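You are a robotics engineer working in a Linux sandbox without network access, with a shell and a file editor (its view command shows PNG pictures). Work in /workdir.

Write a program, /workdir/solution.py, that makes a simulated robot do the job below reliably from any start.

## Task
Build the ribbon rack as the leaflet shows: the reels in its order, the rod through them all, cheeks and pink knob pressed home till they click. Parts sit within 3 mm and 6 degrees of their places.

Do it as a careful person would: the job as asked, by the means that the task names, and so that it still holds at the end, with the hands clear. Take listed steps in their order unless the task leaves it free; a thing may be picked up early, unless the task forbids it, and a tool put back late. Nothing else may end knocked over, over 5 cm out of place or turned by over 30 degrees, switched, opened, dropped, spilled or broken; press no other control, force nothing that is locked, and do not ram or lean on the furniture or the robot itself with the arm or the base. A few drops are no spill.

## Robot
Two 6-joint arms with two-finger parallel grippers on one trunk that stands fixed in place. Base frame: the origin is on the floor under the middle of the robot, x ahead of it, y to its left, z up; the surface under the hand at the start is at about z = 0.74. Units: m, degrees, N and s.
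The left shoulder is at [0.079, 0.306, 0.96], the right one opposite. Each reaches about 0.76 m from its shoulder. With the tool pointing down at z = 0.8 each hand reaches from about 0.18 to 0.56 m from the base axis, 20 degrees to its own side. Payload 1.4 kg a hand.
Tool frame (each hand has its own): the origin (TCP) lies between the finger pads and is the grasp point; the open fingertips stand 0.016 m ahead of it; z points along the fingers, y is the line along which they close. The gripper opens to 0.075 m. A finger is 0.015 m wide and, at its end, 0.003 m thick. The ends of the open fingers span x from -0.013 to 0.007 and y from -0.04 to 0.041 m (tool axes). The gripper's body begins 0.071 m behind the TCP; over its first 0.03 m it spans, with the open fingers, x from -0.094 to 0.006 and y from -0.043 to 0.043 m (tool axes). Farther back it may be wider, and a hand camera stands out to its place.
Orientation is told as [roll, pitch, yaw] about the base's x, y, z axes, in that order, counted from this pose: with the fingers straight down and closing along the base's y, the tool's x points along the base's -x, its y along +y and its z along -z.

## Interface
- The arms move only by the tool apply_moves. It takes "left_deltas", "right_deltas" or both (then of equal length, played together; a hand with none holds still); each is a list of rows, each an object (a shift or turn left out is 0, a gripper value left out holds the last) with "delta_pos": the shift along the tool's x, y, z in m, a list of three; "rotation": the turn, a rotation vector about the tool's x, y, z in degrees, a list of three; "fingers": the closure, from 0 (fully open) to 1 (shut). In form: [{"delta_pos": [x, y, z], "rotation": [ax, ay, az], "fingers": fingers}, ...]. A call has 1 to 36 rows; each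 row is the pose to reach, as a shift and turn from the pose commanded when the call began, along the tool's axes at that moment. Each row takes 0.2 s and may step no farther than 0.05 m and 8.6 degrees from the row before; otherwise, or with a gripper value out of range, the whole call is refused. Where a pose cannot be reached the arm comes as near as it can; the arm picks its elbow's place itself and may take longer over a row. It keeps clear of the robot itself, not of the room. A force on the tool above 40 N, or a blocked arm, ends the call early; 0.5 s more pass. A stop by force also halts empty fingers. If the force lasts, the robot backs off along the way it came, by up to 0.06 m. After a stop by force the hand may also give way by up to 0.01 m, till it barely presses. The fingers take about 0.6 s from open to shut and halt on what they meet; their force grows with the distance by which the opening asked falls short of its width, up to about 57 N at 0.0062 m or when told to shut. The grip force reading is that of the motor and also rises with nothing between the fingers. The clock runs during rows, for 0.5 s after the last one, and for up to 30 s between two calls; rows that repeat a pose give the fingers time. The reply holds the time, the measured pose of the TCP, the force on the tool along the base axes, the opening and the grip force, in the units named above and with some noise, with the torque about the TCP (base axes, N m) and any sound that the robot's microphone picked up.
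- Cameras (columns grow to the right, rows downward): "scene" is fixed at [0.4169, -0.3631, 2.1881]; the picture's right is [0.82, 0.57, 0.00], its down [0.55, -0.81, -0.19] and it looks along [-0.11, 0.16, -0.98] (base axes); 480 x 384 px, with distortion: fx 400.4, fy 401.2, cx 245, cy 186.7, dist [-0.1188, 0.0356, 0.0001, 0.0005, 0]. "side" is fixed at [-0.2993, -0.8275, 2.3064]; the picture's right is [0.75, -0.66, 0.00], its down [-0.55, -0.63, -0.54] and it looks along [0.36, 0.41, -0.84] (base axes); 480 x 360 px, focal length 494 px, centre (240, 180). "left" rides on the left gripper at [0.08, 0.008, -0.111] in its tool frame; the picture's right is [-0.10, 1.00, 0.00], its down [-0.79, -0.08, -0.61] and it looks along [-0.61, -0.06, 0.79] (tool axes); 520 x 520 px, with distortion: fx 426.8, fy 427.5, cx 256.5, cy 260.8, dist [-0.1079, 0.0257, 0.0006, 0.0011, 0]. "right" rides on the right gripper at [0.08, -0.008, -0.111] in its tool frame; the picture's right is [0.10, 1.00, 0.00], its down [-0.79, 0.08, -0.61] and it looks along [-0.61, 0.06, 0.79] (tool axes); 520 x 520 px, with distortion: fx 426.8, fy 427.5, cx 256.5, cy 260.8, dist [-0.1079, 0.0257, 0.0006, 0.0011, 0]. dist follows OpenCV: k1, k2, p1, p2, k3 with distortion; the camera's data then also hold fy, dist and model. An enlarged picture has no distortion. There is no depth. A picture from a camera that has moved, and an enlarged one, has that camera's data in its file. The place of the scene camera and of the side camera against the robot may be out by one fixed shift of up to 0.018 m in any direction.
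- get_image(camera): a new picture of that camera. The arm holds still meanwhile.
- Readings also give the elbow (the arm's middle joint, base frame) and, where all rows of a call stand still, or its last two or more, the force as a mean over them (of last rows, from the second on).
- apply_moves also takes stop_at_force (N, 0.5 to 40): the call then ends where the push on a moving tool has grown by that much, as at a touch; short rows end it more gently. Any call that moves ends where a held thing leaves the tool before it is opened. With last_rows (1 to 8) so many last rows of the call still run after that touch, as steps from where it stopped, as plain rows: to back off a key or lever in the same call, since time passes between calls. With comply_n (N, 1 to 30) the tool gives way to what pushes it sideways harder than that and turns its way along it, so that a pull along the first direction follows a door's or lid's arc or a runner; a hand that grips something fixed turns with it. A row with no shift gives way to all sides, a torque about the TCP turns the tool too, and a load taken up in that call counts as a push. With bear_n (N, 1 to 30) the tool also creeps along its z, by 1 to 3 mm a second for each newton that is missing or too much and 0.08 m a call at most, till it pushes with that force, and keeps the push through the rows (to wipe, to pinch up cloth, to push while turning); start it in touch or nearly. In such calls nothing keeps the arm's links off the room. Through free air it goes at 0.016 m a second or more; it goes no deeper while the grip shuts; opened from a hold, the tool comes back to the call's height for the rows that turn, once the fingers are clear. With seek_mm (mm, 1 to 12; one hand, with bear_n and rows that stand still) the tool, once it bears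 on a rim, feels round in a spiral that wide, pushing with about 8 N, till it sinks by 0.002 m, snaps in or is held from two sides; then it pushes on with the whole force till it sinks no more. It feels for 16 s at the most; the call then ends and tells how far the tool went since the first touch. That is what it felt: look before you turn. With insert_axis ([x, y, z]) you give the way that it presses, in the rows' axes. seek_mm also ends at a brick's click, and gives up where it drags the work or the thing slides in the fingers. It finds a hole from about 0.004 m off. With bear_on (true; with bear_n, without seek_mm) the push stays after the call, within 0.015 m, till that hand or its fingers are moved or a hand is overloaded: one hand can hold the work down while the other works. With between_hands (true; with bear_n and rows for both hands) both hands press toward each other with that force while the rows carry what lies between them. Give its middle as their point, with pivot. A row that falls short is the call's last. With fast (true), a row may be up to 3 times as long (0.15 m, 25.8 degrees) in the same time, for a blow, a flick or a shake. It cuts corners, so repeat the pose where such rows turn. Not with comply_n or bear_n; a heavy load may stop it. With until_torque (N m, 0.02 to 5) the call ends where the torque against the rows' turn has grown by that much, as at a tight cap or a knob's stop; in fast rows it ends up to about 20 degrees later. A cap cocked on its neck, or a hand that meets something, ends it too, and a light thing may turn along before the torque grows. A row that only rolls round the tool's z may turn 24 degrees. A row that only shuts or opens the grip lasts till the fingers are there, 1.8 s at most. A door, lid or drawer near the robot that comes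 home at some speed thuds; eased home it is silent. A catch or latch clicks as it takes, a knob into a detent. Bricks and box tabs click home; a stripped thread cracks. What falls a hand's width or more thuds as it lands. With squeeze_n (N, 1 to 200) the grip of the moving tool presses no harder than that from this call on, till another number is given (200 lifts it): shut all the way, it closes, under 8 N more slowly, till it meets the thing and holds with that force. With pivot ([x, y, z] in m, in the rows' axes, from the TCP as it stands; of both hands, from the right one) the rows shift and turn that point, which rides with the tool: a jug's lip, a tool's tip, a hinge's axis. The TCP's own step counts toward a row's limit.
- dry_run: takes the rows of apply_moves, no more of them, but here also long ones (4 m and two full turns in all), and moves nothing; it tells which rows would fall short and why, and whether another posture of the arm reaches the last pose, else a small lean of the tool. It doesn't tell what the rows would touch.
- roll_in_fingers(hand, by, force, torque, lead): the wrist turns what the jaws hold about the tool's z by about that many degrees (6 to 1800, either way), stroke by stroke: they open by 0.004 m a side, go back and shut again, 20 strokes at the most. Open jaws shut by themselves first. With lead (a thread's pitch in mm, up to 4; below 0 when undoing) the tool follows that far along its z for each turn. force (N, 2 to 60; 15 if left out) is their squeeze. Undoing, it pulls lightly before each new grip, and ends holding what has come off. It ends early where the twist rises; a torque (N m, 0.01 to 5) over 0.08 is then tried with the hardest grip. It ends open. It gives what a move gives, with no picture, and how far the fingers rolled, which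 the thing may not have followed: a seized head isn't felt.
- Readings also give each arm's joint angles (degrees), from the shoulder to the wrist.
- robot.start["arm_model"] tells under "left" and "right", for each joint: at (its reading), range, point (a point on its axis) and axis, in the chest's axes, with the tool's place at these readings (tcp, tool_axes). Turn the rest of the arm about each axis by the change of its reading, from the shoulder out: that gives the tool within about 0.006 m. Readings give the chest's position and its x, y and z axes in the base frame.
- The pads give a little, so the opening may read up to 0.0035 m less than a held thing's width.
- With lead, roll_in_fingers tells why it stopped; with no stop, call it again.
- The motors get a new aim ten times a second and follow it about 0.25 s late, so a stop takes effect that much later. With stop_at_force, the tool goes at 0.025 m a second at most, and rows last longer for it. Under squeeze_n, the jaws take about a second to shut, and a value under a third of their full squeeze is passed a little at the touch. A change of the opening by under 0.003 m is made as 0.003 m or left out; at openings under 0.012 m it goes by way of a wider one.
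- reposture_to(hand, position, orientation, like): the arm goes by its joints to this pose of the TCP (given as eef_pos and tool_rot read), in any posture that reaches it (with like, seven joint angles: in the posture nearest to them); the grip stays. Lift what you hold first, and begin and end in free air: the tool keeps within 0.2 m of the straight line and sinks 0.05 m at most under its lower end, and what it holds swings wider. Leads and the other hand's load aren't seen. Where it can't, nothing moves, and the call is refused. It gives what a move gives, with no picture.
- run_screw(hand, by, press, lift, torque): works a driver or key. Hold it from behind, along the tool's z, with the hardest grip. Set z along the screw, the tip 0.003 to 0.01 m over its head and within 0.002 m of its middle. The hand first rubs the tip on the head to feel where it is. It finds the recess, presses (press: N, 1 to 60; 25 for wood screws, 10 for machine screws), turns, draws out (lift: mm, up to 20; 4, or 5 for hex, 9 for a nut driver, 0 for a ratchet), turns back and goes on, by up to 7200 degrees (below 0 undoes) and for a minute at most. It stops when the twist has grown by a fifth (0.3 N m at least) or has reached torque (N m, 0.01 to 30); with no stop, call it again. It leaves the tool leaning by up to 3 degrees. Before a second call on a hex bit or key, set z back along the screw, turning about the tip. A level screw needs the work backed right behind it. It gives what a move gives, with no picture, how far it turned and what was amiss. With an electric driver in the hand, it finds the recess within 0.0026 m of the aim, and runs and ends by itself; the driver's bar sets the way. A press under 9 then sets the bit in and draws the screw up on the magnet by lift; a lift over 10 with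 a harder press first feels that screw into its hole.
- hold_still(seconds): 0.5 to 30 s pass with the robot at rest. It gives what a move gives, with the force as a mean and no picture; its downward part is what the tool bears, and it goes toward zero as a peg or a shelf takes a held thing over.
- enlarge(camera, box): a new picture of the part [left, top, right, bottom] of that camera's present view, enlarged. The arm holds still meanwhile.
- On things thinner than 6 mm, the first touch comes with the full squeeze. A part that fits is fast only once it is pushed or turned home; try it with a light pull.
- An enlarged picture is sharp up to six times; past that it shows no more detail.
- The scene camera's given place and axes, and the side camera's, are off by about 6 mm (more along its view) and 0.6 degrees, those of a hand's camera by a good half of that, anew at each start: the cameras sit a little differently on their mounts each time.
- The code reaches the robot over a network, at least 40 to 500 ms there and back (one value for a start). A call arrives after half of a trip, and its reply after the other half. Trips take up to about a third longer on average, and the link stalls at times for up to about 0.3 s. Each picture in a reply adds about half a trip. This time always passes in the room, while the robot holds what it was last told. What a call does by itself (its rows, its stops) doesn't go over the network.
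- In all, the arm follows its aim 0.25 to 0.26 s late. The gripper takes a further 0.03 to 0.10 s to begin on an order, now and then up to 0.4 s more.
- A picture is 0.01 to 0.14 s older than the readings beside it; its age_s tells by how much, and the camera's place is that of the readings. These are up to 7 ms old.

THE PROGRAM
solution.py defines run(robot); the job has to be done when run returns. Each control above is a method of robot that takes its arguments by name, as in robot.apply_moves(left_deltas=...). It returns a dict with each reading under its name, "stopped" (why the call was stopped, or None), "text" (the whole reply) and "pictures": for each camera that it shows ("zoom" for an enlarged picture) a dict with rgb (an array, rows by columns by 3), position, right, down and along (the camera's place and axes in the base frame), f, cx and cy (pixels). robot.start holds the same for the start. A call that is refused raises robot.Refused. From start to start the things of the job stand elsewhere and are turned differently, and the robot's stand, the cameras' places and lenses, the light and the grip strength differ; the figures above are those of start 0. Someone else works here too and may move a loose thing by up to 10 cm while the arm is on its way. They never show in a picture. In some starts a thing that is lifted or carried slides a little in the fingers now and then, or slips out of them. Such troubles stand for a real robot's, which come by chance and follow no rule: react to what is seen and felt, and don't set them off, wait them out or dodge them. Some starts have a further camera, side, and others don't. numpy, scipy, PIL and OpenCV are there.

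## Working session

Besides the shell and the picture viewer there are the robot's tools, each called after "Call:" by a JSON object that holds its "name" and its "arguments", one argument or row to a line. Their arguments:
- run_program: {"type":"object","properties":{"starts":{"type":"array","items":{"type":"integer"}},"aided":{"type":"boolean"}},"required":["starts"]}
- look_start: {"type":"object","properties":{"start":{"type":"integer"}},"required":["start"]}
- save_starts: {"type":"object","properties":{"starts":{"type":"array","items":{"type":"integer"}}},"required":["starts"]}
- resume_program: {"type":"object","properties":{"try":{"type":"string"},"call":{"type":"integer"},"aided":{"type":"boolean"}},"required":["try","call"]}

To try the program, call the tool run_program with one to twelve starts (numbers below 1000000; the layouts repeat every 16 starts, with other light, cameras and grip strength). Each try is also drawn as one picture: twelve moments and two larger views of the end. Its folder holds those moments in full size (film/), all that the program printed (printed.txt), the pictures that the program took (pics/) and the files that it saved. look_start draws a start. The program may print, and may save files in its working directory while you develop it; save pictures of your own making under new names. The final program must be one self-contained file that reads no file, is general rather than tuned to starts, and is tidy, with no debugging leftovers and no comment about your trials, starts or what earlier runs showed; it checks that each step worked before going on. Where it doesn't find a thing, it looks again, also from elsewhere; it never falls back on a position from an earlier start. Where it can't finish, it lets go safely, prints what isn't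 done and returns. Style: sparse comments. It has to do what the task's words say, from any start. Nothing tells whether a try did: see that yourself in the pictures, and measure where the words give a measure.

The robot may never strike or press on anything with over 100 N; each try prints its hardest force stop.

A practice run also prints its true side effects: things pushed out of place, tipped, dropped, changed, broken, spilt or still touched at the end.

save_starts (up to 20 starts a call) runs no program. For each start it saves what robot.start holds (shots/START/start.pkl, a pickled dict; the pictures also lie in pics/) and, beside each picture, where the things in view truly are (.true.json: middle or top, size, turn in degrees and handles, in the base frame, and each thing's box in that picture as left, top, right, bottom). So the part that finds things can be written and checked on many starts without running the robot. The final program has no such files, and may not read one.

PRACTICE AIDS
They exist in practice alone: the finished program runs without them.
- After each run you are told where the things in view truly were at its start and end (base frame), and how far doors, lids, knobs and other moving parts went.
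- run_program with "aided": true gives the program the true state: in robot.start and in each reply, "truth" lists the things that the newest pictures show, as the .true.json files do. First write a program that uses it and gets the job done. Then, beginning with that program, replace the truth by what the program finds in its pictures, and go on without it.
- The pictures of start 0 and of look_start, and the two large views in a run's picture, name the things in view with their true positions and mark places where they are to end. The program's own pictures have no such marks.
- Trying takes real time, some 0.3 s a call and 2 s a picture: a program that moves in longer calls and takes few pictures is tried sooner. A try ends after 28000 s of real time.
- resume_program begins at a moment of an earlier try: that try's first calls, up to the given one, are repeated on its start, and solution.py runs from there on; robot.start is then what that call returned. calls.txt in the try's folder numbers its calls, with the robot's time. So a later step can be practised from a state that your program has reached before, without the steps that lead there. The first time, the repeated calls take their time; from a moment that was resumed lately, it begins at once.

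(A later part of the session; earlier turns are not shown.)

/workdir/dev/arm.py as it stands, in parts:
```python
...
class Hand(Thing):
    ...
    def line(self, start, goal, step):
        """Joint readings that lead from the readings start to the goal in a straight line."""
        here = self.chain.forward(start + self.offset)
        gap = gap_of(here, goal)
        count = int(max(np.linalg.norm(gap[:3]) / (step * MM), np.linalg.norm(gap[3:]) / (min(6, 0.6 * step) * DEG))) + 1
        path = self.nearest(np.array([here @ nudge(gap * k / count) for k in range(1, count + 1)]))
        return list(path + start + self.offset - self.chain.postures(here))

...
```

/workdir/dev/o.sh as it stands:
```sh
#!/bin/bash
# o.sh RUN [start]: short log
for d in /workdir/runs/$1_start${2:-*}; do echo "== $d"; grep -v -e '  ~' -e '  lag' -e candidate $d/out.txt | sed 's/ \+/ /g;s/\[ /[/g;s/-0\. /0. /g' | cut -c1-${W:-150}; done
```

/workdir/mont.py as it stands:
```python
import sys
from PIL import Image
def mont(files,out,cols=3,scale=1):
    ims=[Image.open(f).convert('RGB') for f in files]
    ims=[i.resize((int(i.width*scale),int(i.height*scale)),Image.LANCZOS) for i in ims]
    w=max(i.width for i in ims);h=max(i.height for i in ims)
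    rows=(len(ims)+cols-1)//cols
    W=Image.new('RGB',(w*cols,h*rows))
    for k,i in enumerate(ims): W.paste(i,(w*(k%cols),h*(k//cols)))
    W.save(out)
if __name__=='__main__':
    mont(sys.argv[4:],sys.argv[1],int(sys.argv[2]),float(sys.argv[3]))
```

```bash
cd /workdir; grep -h -e ' press' -e SETBACK -e 'heard' runs/021_start*/out.txt | sed 's/ \+/ /g;s/\[ /[/g' | cut -c1-150 | head -120; python3 - <<'EOF'
import pickle
for s in range(16):
    st=pickle.load(open(f'/workdir/shots/{s}/start.pkl','rb'));print(s,st['chest position'],st['arm_model']['left']['point'][0],list(st['pictures']))
EOF
```

```text
[64] ! ['heard: snap']
[88] press 8 [0.7 1.9 2.4 2.7 -0.7 -0.1]
[89] press 12 [0.3 4.1 1.8 4.8 -2.7 -0. ]
[90] ! ['heard: snap']
[90] press 15 [0.3 4.6 3.5 4.4 -1.4 0. ]
[272] SETBACK the rod does not go through
[378] press 8 [3. 0.9 -2.1 -8. -5.5 0.4] [3.5 -1.9 0.8 -0.7 -9. 1.1]
[379] press 12 [4.3 0.9 -3.5 -10.3 -7.1 0.4] [4.8 -1.9 0.9 -0.8 -12. 0.9]
[380] ! ['heard: snap, pop']
[380] press 15 [4. -0.7 -0.5 -16.7 -12.4 0.2] [4.2 -1.5 0.6 -0.4 -18.2 -0.5]
[381] ! ['heard: snap, pop']
[383] ! ['heard: snap']
[390] SETBACK the rod is not where it was
[435] SETBACK the knob lies the other way round
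[461] SETBACK the knob is not where it was
[471] SETBACK the base is nowhere to be seen
[91] SETBACK the right cheek does not click into its slot
[141] ! ['heard: snap']
[171] press 8 [0.6 3.5 2.5 -0. 0.2 0.7]
[172] ! ['heard: snap']
[172] press 12 [0. 4.7 2.3 1.4 -1.4 0.2]
[280] ! ['heard: thud, thud']
[280] SETBACK stopped in row 27 (left hand): the held thing left the tool; the commanded pose is now the measured one
[399] SETBACK the rod is nowhere to be seen
[512] SETBACK the rod is nowhere to be seen
[623] SETBACK the rod is nowhere to be seen
[98] SETBACK the right cheek does not click into its slot
[172] SETBACK the right cheek does not click into its slot
[183] SETBACK the right cheek cannot be set in its place in this grip
[278] SETBACK the right cheek does not click into its slot
[307] press 8 [-0.6 2.5 3. 5.6 -0.2 0.8]
[308] press 12 [-0.4 4.2 3.3 8.1 0.6 0.7]
[309] press 15 [-0.6 4.7 6.2 7.2 0.1 0.6]
[311] SETBACK stopped in row 7 (right hand): the arm was blocked; the commanded pose is now the measured one
[40] press 8 [0.8 6.1 3.2 2.1 -2.6 0.9]
[41] press 12 [0.3 7.7 3.4 3.6 -5.2 0.8]
[42] press 15 [0.2 8.1 5. 3. -4.7 1. ]
[43] press 18 [0.1 10.1 3.5 6. -7.7 1. ]
[45] SETBACK stopped in row 7 (left hand): the arm was blocked; the commanded pose is now the measured one
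[50] SETBACK stopped in row 36 (left hand): the held thing left the tool; the commanded pose is now the measured one
[65] SETBACK the frame board is nowhere to be seen
[77] SETBACK the frame board is nowhere to be seen
[89] SETBACK the frame board is nowhere to be seen
0 [-0.0, 0.0, 0.9599] [0.06, 0.3, -0.0409] ['scene', 'right', 'left', 'side']
1 [0.0, -0.0001, 0.96] [0.06, 0.3, -0.0409] ['scene', 'right', 'left', 'side']
2 [-0.0, 0.0001, 0.9601] [0.06, 0.3, -0.0409] ['scene', 'right', 'left', 'side']
3 [0.0, 0.0001, 0.9599] [0.06, 0.3, -0.0409] ['scene', 'right', 'left', 'side']
4 [-0.0001, 0.0001, 0.9601] [0.06, 0.3, -0.0409] ['scene', 'right', 'left', 'side']
5 [-0.0, 0.0, 0.96] [0.06, 0.3, -0.0409] ['scene', 'right', 'left', 'side']
6 [0.0, -0.0001, 0.9599] [0.06, 0.3, -0.0409] ['scene', 'right', 'left', 'side']
7 [0.0, -0.0002, 0.9598] [0.06, 0.3, -0.0409] ['scene', 'right', 'left', 'side']
8 [0.0002, -0.0, 0.9601] [0.06, 0.3, -0.0409] ['scene', 'right', 'left', 'side']
9 [-0.0, -0.0001, 0.96] [0.06, 0.3, -0.0409] ['scene', 'right', 'left', 'side']
10 [-0.0001, 0.0001, 0.9601] [0.06, 0.3, -0.0409] ['scene', 'right', 'left', 'side']
11 [-0.0001, -0.0001, 0.9601] [0.06, 0.3, -0.0409] ['scene', 'right', 'left', 'side']
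12 [0.0002, 0.0, 0.96] [0.06, 0.3, -0.0409] ['scene', 'right', 'left', 'side']
13 [0.0, -0.0001, 0.9602] [0.06, 0.3, -0.0409] ['scene', 'right', 'left', 'side']
14 [0.0001, -0.0, 0.9601] [0.06, 0.3, -0.0409] ['scene', 'right', 'left', 'side']
15 [-0.0002, 0.0, 0.96] [0.06, 0.3, -0.0409] ['scene', 'right', 'left', 'side']
```

```bash
cd /workdir/dev; W=150 ./o.sh 021 3 | head -40; W=150 ./o.sh 021 2 | sed -n '/\[29[0-9]\]/,/\[312\]/p' | head -30; ls ../runs/021_start3 | head -50
```

```text
== /workdir/runs/021_start3
[9] station 138 inf 16.5 [505.5 22.3] -22 [405.5 22.3] 12
[9] handle left 4.1 yaw -22 lean 20 slope -0
[14] reach [1.9 -4. 1. -0.1 0.2 0.5]
[17] reach [0.7 -0.6 1. 0. 0. 0.2]
[18] grasped base 2.9 [-0.6 -0.2 -0.4 0. -0.1 0.1]
[23] drawn [7.1 1.6 -0.2 0. 0. -0.5]
[23] route right cheek 1.1 1.1 left yaw 6 lean 35 slope 0 9.8 True
[28] reach [2.3 -0.9 -0.9 0.2 0.1 -0.1]
[29] grasped right cheek 9.6 [0.7 -0.2 -2.1 -0.1 -0.1 -0.1]
[37] hover [-10.4 -5.3 -14.9 1.3 -7.3 -1.1]
[39] fed [4.4 1.8 4.6 0.4 -1.3 0.3]
[40] press 8 [0.8 6.1 3.2 2.1 -2.6 0.9]
[41] press 12 [0.3 7.7 3.4 3.6 -5.2 0.8]
[42] press 15 [0.2 8.1 5. 3. -4.7 1. ]
[43] press 18 [0.1 10.1 3.5 6. -7.7 1. ]
[44] ! ['stops so far: 1', 'stopped in row 7 (left hand): the arm was blocked; the commanded pose is now the measured one']
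[45] ! ['stops so far: 1']
[45] SETBACK stopped in row 7 (left hand): the arm was blocked; the commanded pose is now the measured one
[46] ! ['stops so far: 1']
[47] ! ['stops so far: 1']
[48] ! ['stops so far: 1', 'stopped in row 36 (left hand): the held thing left the tool; the commanded pose is now the measured one']
[49] ! ['stops so far: 1']
[50] ! ['stops so far: 1']
[50] SETBACK stopped in row 36 (left hand): the held thing left the tool; the commanded pose is now the measured one
[51] ! ['stops so far: 1']
[52] ! ['stops so far: 1']
[53] ! ['stops so far: 1']
[54] ! ['stops so far: 1']
[59] ! ['stops so far: 1']
[61] ! ['stops so far: 1']
[63] ! ['stops so far: 1']
[64] ! ['stops so far: 1']
[65] SETBACK the frame board is nowhere to be seen
[66] ! ['stops so far: 1']
[71] ! ['stops so far: 1']
[73] ! ['stops so far: 1']
[75] ! ['stops so far: 1']
[76] ! ['stops so far: 1']
[77] SETBACK the frame board is nowhere to be seen
[296] hover [-31.6 7.7 -6.9 1.1 4.6 -4.7]
[306] fed [8.4 2.3 5.7 0. -2.2 0.5]
[307] press 8 [-0.6 2.5 3. 5.6 -0.2 0.8]
[308] press 12 [-0.4 4.2 3.3 8.1 0.6 0.7]
[309] press 15 [-0.6 4.7 6.2 7.2 0.1 0.6]
[310] ! ['stops so far: 1', 'stopped in row 7 (right hand): the arm was blocked; the commanded pose is now the measured one']
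[311] ! ['stops so far: 1']
[311] SETBACK stopped in row 7 (right hand): the arm was blocked; the commanded pose is now the measured one
[312] ! ['stops so far: 1']
calls.txt
film
film.png
log.pkl
out.txt
ov_002.jpg
ov_003.jpg
ov_004.jpg
ov_005.jpg
ov_006.jpg
ov_007.jpg
ov_008.jpg
ov_009.jpg
ov_011.jpg
ov_013.jpg
ov_016.jpg
ov_023.jpg
ov_025.jpg
ov_027.jpg
ov_032.jpg
ov_034.jpg
ov_036.jpg
ov_037.jpg
ov_055.jpg
ov_056.jpg
ov_067.jpg
ov_068.jpg
ov_079.jpg
ov_080.jpg
pics
printed.txt
solution.py
states.pkl
```

```bash
cd /workdir/dev; sed 's/ \+/ /g;s/\[ /[/g' ../runs/021_start0/out.txt | grep -v lag | sed -n '/^\[23[0-9]\]/,/^\[392\]/p' | sed 's/\(right\|left\) cheek/\1C/g; s/ reel//g' | cut -c1-190 | head -150
```

```text
[230] ~left: base=0.73 leftC=0.25 yellow=0.00 moved [0.1 -0.1 0.6 -0.1 0.1 0.1] 0.9s
[230] ~left: rod=0.71 moved [-0. -0. 0. -0.1 -0. 0. ] 0.1s
[230] ~left: rod=0.76 moved [-0.1 -0.6 -0.2 -0.3 0.2 0.1] 0.1s
[230] ~left: rod=0.75 moved [-0.1 -0.6 -0.2 -0.1 -0.1 0. ] 0.1s
[230] aim [-0.3 0.7 1.3] [-0.5 0.7 1.4 0. -0. 0.1]
[232] ~left: base=0.69 leftC=0.42 red=0.64 moved [-0.7 -0.2 -0.2 0.1 -0.1 -0.1] 0.9s
[232] ~left: rod=0.80 moved [-0. -0. -0. 0. -0. -0.1] 0.1s
[232] ~left: rod=0.79 moved [-0.6 -2.6 -1.1 -0.8 0.2 0.4] 0.2s
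[232] ~left: rod=0.79 moved [-0.6 -2.6 -1.1 -0.8 0.2 0.4] 0.1s
[232] fed 180 [-0.4 182.6 0.4 0.1 0.4 0.2] base [-0.5 -0.1 0. ]
[234] ~left: base=0.73 leftC=0.51 red=0.79 moved [0.3 -3.4 0.8 -0.2 -0.1 0. ] 1.0s
[234] ~left: rod=0.81 moved [0. 0.1 0.1 0. 0.1 -0.1] 0.1s
[234] ~left: rod=0.81 moved [0. 0.2 0.1 0. -0. -0.1] 0.1s
[234] ~left: rod=0.81 moved [0. 0.2 0.1 0. 0. -0.1] 0.1s
[234] fed 145 [-0.3 150.2 2.2 0.9 0.2 0.1] base [0. -2.3 0.1]
[236] ~left: base=0.74 leftC=0.43 red=0.84 yellow=0.70 moved [0.3 -0.5 0.2 0. -0. -0.1] 1.0s
[236] ~left: rod=0.80 moved [0.1 0.2 0.2 -0.4 -0. 0.1] 0.1s
[236] ~left: rod=0.80 moved [0.2 0.4 0.3 -0.6 -0. 0.2] 0.1s
[236] ~left: rod=0.76 moved [0.2 0.4 0.3 -0.6 -0. 0.2] 0.1s
[236] fed 110 [-0.9 113.9 1.4 0.4 0.3 0.5] base [0.2 -0.6 -0.1]
[238] ~left: base=0.74 leftC=0.36 red=0.90 yellow=1.00 moved [0.5 -1.9 0.4 -0.4 0.2 0.2] 1.2s
[238] ~left: rod=0.68 moved [-0. -0. -0.1 -0. 0. -0. ] 0.1s
[238] ~left: rod=0.62 moved [0. 0.1 0. -0.1 -0.1 -0. ] 0.1s
[238] ~left: rod=0.67 moved [-0. -0.1 -0.1 0. -0. -0.1] 0.1s
[238] fed 75 [-0.6 78.6 2.3 1.2 -0. 0.2] base [0.6 -0.6 0.2]
[240] ~left: base=0.76 leftC=0.51 red=0.86 yellow=0.78 moved [0.4 -0.1 0.5 -0.2 0.1 0.1] 1.2s
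[240] ~left: rod=0.41 moved [-0. 0. 0. 0. 0. -0.] 0.1s
[240] ~left: rod=0.62 moved [-2.2 -8.7 -5.9 15.1 -0.2 -5.3] 0.1s
[240] ~left: rod=0.69 moved [-2.7 -12.1 -7.1 16.2 -0.4 -5.4] 0.1s
[240] fed 50 [-0. 41.8 -6.4 18.4 -0.2 0.7] base [0.4 0.7 0.1]
[242] ~left: base=0.53 leftC=0.50 red=0.62 moved [2.1 1.2 -0. -0.1 -0. 0.9] 1.3s
[242] ~left: base=0.52 leftC=0.46 red=0.69 moved [-1.7 -0.9 -0.3 -0. -0.7 -1.8] 1.1s
[242] ~left: rod=0.49 moved [-0.5 0.4 -1.4 0.5 -0.1 -0.2] 0.1s
[242] ~left: rod=0.64 moved [2.5 7.7 7.1 -28. 0.6 9.3] 0.1s
[242] ~left: rod=0.58 moved [-2. -2.5 -3.8 18.1 0. -6.7] 0.1s
[242] fed 12 [-1.1 41.7 -5.4 -24.3 1.8 1.2] base [0.7 0.8 0.8]
[245] ~left: base=0.89 leftC=0.41 red=0.00 moved [-2.8 -1.7 2.1 -0.6 0.1 -1. ] 1.1s
[245] ~left: rod=0.13 moved [0. 0. 0. 0. 0. 0.] 0.1s
[245] ~left: rod=0.41 moved [0. -0.1 0. -0. -0. -0. ] 0.1s
[245] ~left: rod=0.34 moved [0.1 -0.3 0.1 -0. -0. -0. ] 0.1s
[245] fed 12 [-1.4 23.6 -1.4 2.9 0.9 1.3] base [-0.9 1.9 -0.7]
[248] ~left: base=0.83 leftC=0.47 red=0.00 moved [-0.8 -0.5 0.4 -0.1 0.1 -0.1] 0.9s
[248] ~left: rod=0.44 moved [0.6 -1. 1.6 0. -0.1 0. ] 0.1s
[248] ~left: rod=0.38 moved [0.5 -0.7 1.3 0. -0.1 0. ] 0.1s
[248] ~left: rod=0.53 moved [0.3 7.4 0.4 -5.3 0. 1.5] 0.1s
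[248] fed 12 [-1.1 34.3 -2.5 -4.6 0.6 0.5] base [-0.1 -0.1 -0. ]
[251] ~left: base=0.96 leftC=0.42 red=0.00 moved [0. 0.7 0.5 -0.1 0.1 -0. ] 1.5s
[251] ~left: rod=0.41 moved [-0. -0. -0. -0. -0. -0.] 0.1s
[251] ~left: rod=0.49 moved [-0.3 -0.1 -1.1 -6. 0. 1.7] 0.2s
[251] ~left: rod=0.35 moved [0.8 -5.7 2.3 -0. -0.2 -0.1] 0.1s
[251] fed 12 [-1.6 27.9 -1.8 -3.6 1. 0.7] base [0.1 1. -0. ]
[254] ~left: base=0.98 leftC=0.23 red=0.28 moved [-3.9 2.9 -2.1 0.3 0.3 -0.1] 1.0s
[254] ~left: rod=0.55 moved [-0.2 -0.4 -0.2 -0.6 -0.1 -0. ] 0.1s
[254] ~left: rod=0.74 moved [-3.4 -4.1 -8.9 -6.8 0.3 2. ] 0.1s
[254] ~left: rod=0.79 moved [-3.5 -4.2 -9.1 -6.7 0.2 2.1] 0.1s
[254] fed 12 [-0.6 24.9 -15.1 -5. -0.3 -0.8] base [-1.4 2.2 0.1]
[257] ~left: base=0.96 leftC=0.24 moved [-1.6 2.2 1.7 0. -0.1 1.2] 1.0s
[257] ~left: rod=0.39 moved [-0. -0. -0. 0. 0. 0.] 0.1s
[257] ~left: rod=0.60 moved [1.7 0.4 5.2 -3.9 0.2 1.7] 0.1s
[257] ~left: rod=0.61 moved [2.3 0.9 6.8 -4.3 0.2 2.1] 0.1s
[257] fed 12 [-1.7 34.9 -9.6 -4.9 -1.2 0.1] base [-1.4 2.3 1.3]
[260] ~left: base=0.99 leftC=0.12 moved [-1.1 1. -1.6 0.2 0.1 -0.2] 0.7s
[260] ~left: rod=0.41 moved [0. -0. 0. -0. -0. -0.] 0.1s
[260] ~left: rod=0.56 moved [0.2 0.3 0.4 -5.7 0.3 2.8] 0.1s
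[260] ~left: rod=0.56 moved [0.2 0.2 0.2 -5.6 0.1 3. ] 0.1s
[260] fed 12 [-1.5 35.8 -11.2 -7. -5.7 1.1] base [-0.2 0.1 -0.1]
[263] ~left: base=0.96 leftC=0.31 moved [-1.1 -0.1 1.4 -0.7 -0.1 -0.2] 0.8s
[263] ~left: rod=0.34 moved [0. 0. 0. -0. -0. -0.] 0.1s
[263] ~left: rod=0.54 moved [-0.4 -0.4 -1.4 -4.4 0.2 2.4] 0.1s
[263] ~left: rod=0.05 moved [-3.5 4.9 -10.7 0. 0. 0.1] 0.1s
[263] fed 12 [0.4 36.8 -14.2 -9.1 -7.4 0.6] base [-1.6 3.2 -0.4]
[266] ~left: base=0.97 leftC=0.14 moved [-1.6 1.2 -2.6 0.6 0.2 -0.2] 0.8s
[266] ~left: rod=0.61 moved [-0. -0.2 -0.1 -0.2 0.2 0.1] 0.1s
[266] ~left: rod=0.60 moved [-0.1 -0.2 -0.1 -0.2 0.2 0.1] 0.1s
[266] ~left: rod=0.58 moved [-0.1 -0.2 -0. -0.2 0.2 0.2] 0.1s
[266] fed 12 [1.3 35.9 -13.1 -7.3 -11. 0.5] base [-0.1 -1.1 0. ]
[269] ~left: base=0.96 leftC=0.25 moved [0.4 -1.1 1.1 0.1 -0.1 -0.2] 0.9s
[269] ~left: rod=0.54 moved [-0. -0.1 -0. -0.4 0.1 0.1] 0.1s
[269] ~left: rod=0.55 moved [0. -0. 0.3 -0.8 0.2 0.2] 0.1s
[269] ~left: rod=0.57 moved [0. -0. 0.4 -0.8 0.1 0.2] 0.2s
[269] fed 12 [3.3 37.4 -13. -6.7 -11.5 -1.5] base [0.3 -1.6 -0.1]
[272] ~left: base=0.91 leftC=0.35 moved [0. -0. -0.8 0.3 0. -0.1] 0.7s
[272] ~left: rod=0.52 moved [-0. -0.1 -0.1 -0.3 -0. 0.1] 0.1s
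[272] ~left: rod=0.55 moved [0.3 0. 0.6 -1.4 0.2 0.4] 0.1s
[272] ~left: rod=0.55 moved [0.2 0.1 0.9 -0.6 0.1 0.3] 0.1s
[272] fed 12 [2.8 39. -13.2 -6.7 -11.9 -0.9] base [0.3 -1.2 0. ]
[272] SETBACK the rod does not go through
[278] candidate base 81 [467. -109.] 6
[278] ~scene: base=0.95 red=1.00 moved [0.7 -6.8 -0. 0. -0. -0.5] 0.2s
[279] ~scene: base=0.97 rightC=0.84 leftC=1.00 red=0.92 yellow=0.74 green=0.96 blue=0.06 purple=0.38 moved [-0.1 0.9 -0. -0. 0. 0.3] 0.4s
[280] candidate frame board 91 [422. 200.] -12
[280] ~scene: frame board=0.96 moved [-0.8 3.6 -0.1 -0. -0. -0.4] 0.0s
[281] ~scene: frame board=0.74 moved [0.2 -0.9 -0.2 -0. -0. -0. ] 0.1s
[282] candidate board 67 [422. 200.] -12
[282] ~scene: board=0.66 moved [-0.5 2. -0. -0. -0. -0.6] 0.0s
[283] ~scene: board=0.52 moved [0.1 0.5 -0.1 -0. -0. 0.1] 0.1s
[284] ~right: right=0.79 moved [-0. -0. 0. -0. 0. 0.] 0.1s
[284] lay rod 12.1 [361.8 34.2 749.5] [4.6 8.9 0.3] yaw -119 lean -25 slope 2
[287] ~left: board=0.66 moved [-0.4 -2.8 2.1 -0.4 -0.5 0.4] 0.4s
[287] ~left: rod=0.75 moved [-0.3 0.3 -0.1 0.3 -0.2 -0.5] 0.1s
[287] ~left: rod=0.95 moved [2.6 2. 6.5 9.1 -1.4 -4.5] 0.1s
[293] ~left: rod=0.66 moved [-1.1 1.6 -0.8 0.4 0.1 -0.3] 0.1s
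[293] laid rod [-3.9 -0.5 1.4 -0.1 -0. -0.2]
[293] route rod 4.4 4.4 left yaw -118 lean 28 slope 0 24 True
[295] ~left: rod=0.71 moved [1.5 0.3 -0.2 0.2 -0.2 0.2] 0.1s
[297] ~left: rod=0.69 moved [-0.4 -0.2 0.6 0. -0. 0.1] 0.1s
[298] reach [1.2 -0.9 0. 0.3 -0. -0.3]
[299] grasped rod 22.4 [0.3 -0.4 -1. 0.2 -0. -0.3]
[302] ~left: base=0.90 red=0.73 purple=0.27 moved [0. 4.3 -7.4 0.6 0.2 0.3] 0.8s
[302] ~left: rod=0.79 moved [0.1 0.3 0. 0.2 -0.1 0.5] 0.1s
[302] ~left: rod=0.79 moved [0.2 0.6 0.1 0.4 -0. 0.4] 0.1s
[302] ~left: rod=0.79 moved [0.2 0.6 0.1 0.3 -0.1 0.4] 0.1s
[305] ~left: base=0.72 leftC=0.49 red=0.73 purple=0.25 moved [-0.9 -1.3 0.9 -0.2 0. -0. ] 0.8s
[305] ~left: rod=0.76 moved [-0. -0.1 -0.1 0.2 0. -0.1] 0.1s
[305] ~left: rod=0.76 moved [-0.1 -0.3 -0.2 0.2 -0. -0.1] 0.1s
[305] ~left: rod=0.75 moved [-0.1 -0.3 -0.2 0.2 -0. -0.1] 0.1s
[305] aim [-0.7 1.6 -1.3] [-0.8 1.6 -0.3 0.3 0.1 0. ]
[307] ~left: base=0.72 leftC=0.38 red=0.72 purple=0.40 moved [0.5 -0.4 -0.2 0.1 -0.1 -0.2] 0.9s
[307] ~left: rod=0.75 moved [0. 0. 0. -0.1 0. 0. ] 0.1s
[307] ~left: rod=0.73 moved [0. 0.1 0.1 -0.1 -0. 0. ] 0.1s
[307] ~left: rod=0.71 moved [0.1 0.2 0.1 -0.1 0. 0.1] 0.1s
[307] fed 180 [-0.8 182.2 0.5 -0.2 0. 0.4] base [0.2 -0.5 -0.1]
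[309] ~left: base=0.85 leftC=0.37 red=0.75 moved [1.2 -0.2 1.6 -0.1 -0.4 0.1] 0.9s
[309] ~left: rod=0.75 moved [0.1 0.2 0.1 -0.2 -0. 0.1] 0.1s
[309] ~left: rod=0.76 moved [0.1 0.2 0.2 -0.3 -0.1 0.2] 0.1s
[309] ~left: rod=0.79 moved [0.1 0.2 0.1 -0.4 0. 0.2] 0.1s
[309] fed 145 [-1. 147. 1.6 0.5 0.5 0.4] base [-0.3 0.5 0.2]
[311] ~left: base=0.79 leftC=0.56 red=0.88 moved [0.6 -1.9 0.7 -0.2 0.1 0. ] 1.0s
[311] ~left: rod=0.86 moved [0. -0. 0. -0.2 0. 0.1] 0.1s
[311] fed 110 [-1.2 114.4 2.3 0.7 0.1 0.4] base [0.6 -1.4 -0. ]
[313] ~left: base=0.67 leftC=0.44 red=0.59 yellow=0.67 purple=0.83 moved [-3. -0.5 0.5 -0.3 0.3 -2. ] 1.0s
[313] ~left: rod=0.82 moved [-0. -0.1 0.1 -1.8 0.1 0.3] 0.1s
[313] ~left: rod=0.83 moved [0. 0. 0.2 -2.7 -0.1 0.6] 0.1s
[313] ~left: rod=0.83 moved [0. 0. 0.2 -2.7 -0. 0.6] 0.1s
[313] fed 75 [-4.5 92.2 1.3 1.3 0.4 2.8] base [-0.8 1. -1.8]
[316] ~left: base=0.83 leftC=0.37 red=0.74 yellow=0.85 moved [3.4 -0.4 0.6 0. -0.3 1.8] 1.1s
[316] ~left: rod=0.87 moved [-0. -0. 0. -1. -0. 0.2] 0.1s
[316] fed 75 [1.9 82.7 2.1 1.5 0.6 -1.3] base [0.6 -1.3 1.6]
[318] ~left: base=0.72 leftC=0.43 red=0.73 yellow=0.56 green=0.44 purple=0.37 moved [1.1 0.2 0.3 0. -0. 0.1] 1.1s
[318] ~left: rod=0.86 moved [0. 0.1 0. -0.3 -0. 0.1] 0.1s
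[318] fed 50 [-0.8 51.7 2.1 1.5 0.3 0.2] base [0.6 -0.1 0. ]
[320] ~left: base=0.84 leftC=0.42 red=0.57 yellow=0.61 green=0.59 blue=0.87 purple=0.16 moved [0.1 -0.5 0.1 0.1 -0. -0. ] 1.3s
[320] ~left: rod=0.64 moved [0. 0. 0. -1.3 0. 0.5] 0.1s
[320] ~left: rod=0.65 moved [0.2 0.4 0.4 -2.4 -0.1 0.6] 0.1s
[320] ~left: rod=0.64 moved [0.1 0.4 0.3 -2.4 -0.1 0.6] 0.1s
[320] fed 12 [-0.8 29.2 1.4 2.2 0.7 0.7] base [0.1 -0.7 -0. ]
[323] ~left: base=0.93 leftC=0.41 red=0.52 yellow=0.66 green=0.72 blue=0.92 purple=0.36 moved [0.1 0.4 0.2 0. -0. 0. ] 1.3s
[323] ~left: rod=0.62 moved [0. 0. 0. 0.1 -0. -0. ] 0.1s
[323] ~left: rod=0.67 moved [0. 0. 0.1 0. -0. -0.2] 0.1s
[323] ~left: rod=0.64 moved [-0. 0. 0.1 0. -0. -0.2] 0.1s
```

```bash
cd /workdir; python3 mont.py /tmp/m.png 3 0.7 runs/021_start0/ov_{230,238,240,242,320,323}.jpg; sed 's/ \+/ /g;s/\[ /[/g' runs/021_start0/out.txt | grep -v lag | sed -n '/^\[325\]/,/^\[392\]/p' | sed 's/\(right\|left\) cheek/\1C/g; s/ reel//g' | grep -e fed -e rod= -e left.\\[ -e SETB -e inspect -e aim -e ' rod '| awk -F'moved' '{print $1}' | cut -c1-140 | tail -50
```

```text
(no output)
```

View /tmp/m.png

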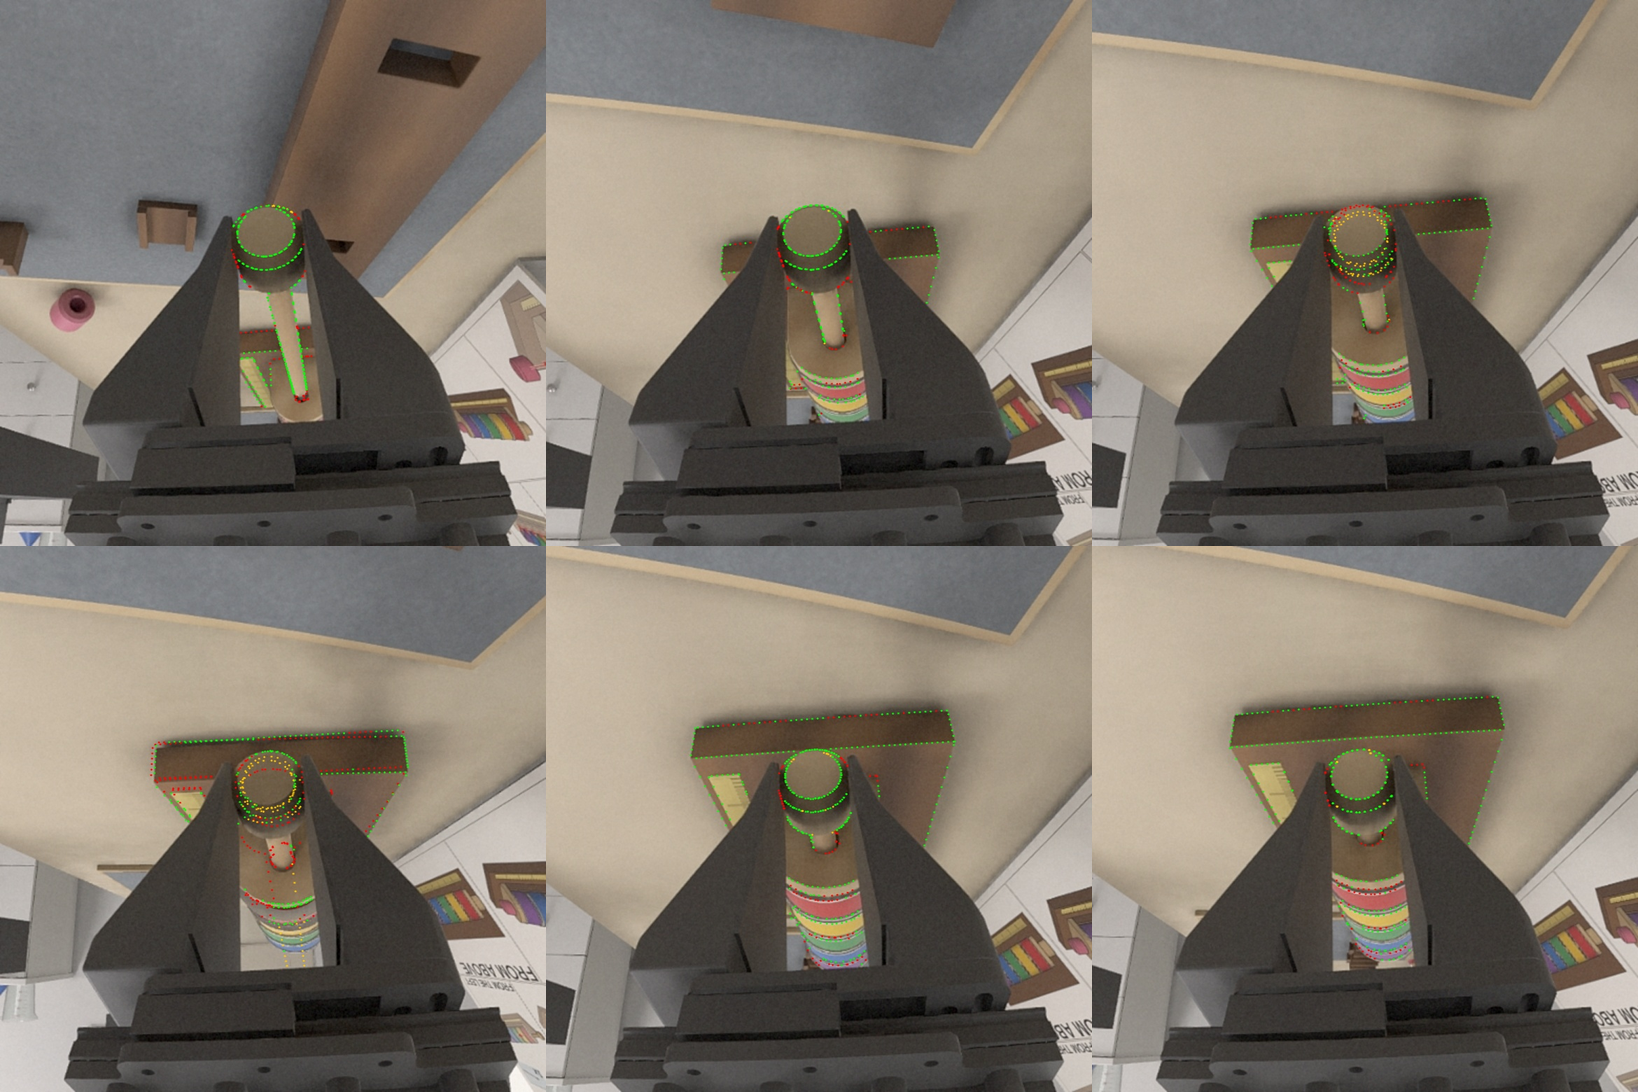

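```bash
cd /workdir/dev; sed 's/ \+/ /g;s/\[ /[/g' ../runs/021_start0/out.txt | grep -v lag | awk -F'[][]' '$2>=323 && $2<=392' | sed 's/\(right\|left\) cheek/\1C/g; s/ reel//g' | grep -e fed -e 'left.\[' -e SETB -e inspect -e aim -e ' rod ' -e reach -e grasped | cut -c1-140; cat > /tmp/v.py <<'EOF'
import pickle,cv2,numpy as np
L=pickle.load(open('/workdir/runs/021_start0/log.pkl','rb'))
ims=[]
for n in (305,311,313,316,318,320,323,326):
    im=L[n][2]['pictures']['left']['rgb'][185:385,195:325]
    im=cv2.resize((255*(im/255.)**.6).astype(np.uint8),None,fx=3,fy=3,interpolation=cv2.INTER_CUBIC)
    for y in range(0,600,60): cv2.line(im,(0,y),(40,y),(0,255,0))
    cv2.putText(im,str(n),(5,20),0,.7,(255,255,0),2);ims.append(im)
cv2.imwrite('/tmp/m.png',np.vstack([np.hstack(ims[:4]),np.hstack(ims[4:])])[...,::-1])
EOF
python3 /tmp/v.py
```

```text
[323] fed 12 [-0.5 22. 0.2 -0.2 0.9 0.5] base [-0. 0.2 0. ]
[326] fed 12 [-1.1 23.5 0.4 0.5 0.2 1. ] base [0.3 -0.3 -0.1]
[329] fed 12 [0.4 21.8 -0. 0.1 0.7 -0.1] base [-0.3 0.1 -0. ]
[331] fed -4 [0.3 12.5 0. -0.3 0.9 -0. ] base [-0.1 0.5 0. ]
[334] fed 12 [-0.2 14.7 0.4 -0.1 -0.1 0.1] base [0.4 0.1 -0. ]
[336] fed -4 [-0.6 8.9 -0. 0.5 0.5 0.3] base [0.1 0.1 0.1]
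[339] fed 12 [0.1 11.3 1.7 0.6 0.2 -0.1] base [0.1 1.6 -0.1]
[341] fed -4 [-0.6 7. 0.1 0.9 0.8 0.2] base [-0.2 -0.8 0.1]
[344] fed -4 [-0.6 5.6 0.2 -0. 0.7 0.2] base [0.3 -0.5 -0. ]
[348] left [-0.2 -0.3 0.3 -0.1 0. 0. ]
[354] reach [1.4 -0.3 0.2 0.3 0.3 -0. ]
[355] grasped knob 22.4 [-0.6 -1.3 -0.7 0.1 0.1 0.4]
[363] reach [4.2 -2.8 0. 0.7 0.7 -0.5]
[366] reach [4.1 -1.1 -0.2 0.2 0.3 -0.2]
[369] reach [2.8 -0.5 0.3 0.2 0.2 -0.1]
[370] grasped rod 22.7 [-0.6 -0.8 0.2 0. 0.2 0.5]
[372] rod [0.3 2.5 0.1 0.2 0.4 0.1]
[375] aim [-0.3 -6.4 0.1] [-0.4 -6.4 0.1 -0.2 -0.2 -0.4]
[377] fed [-0.3 -1.2 -0.6 1. -0. -0.5] [1.5 2.4 -0.3 0.6 0.3 0.1]
[390] inspect 10.0 10.0 9.3 6.3 9.4 8.8 10.0 3.6 10.0
[390] SETBACK the rod is not where it was
```

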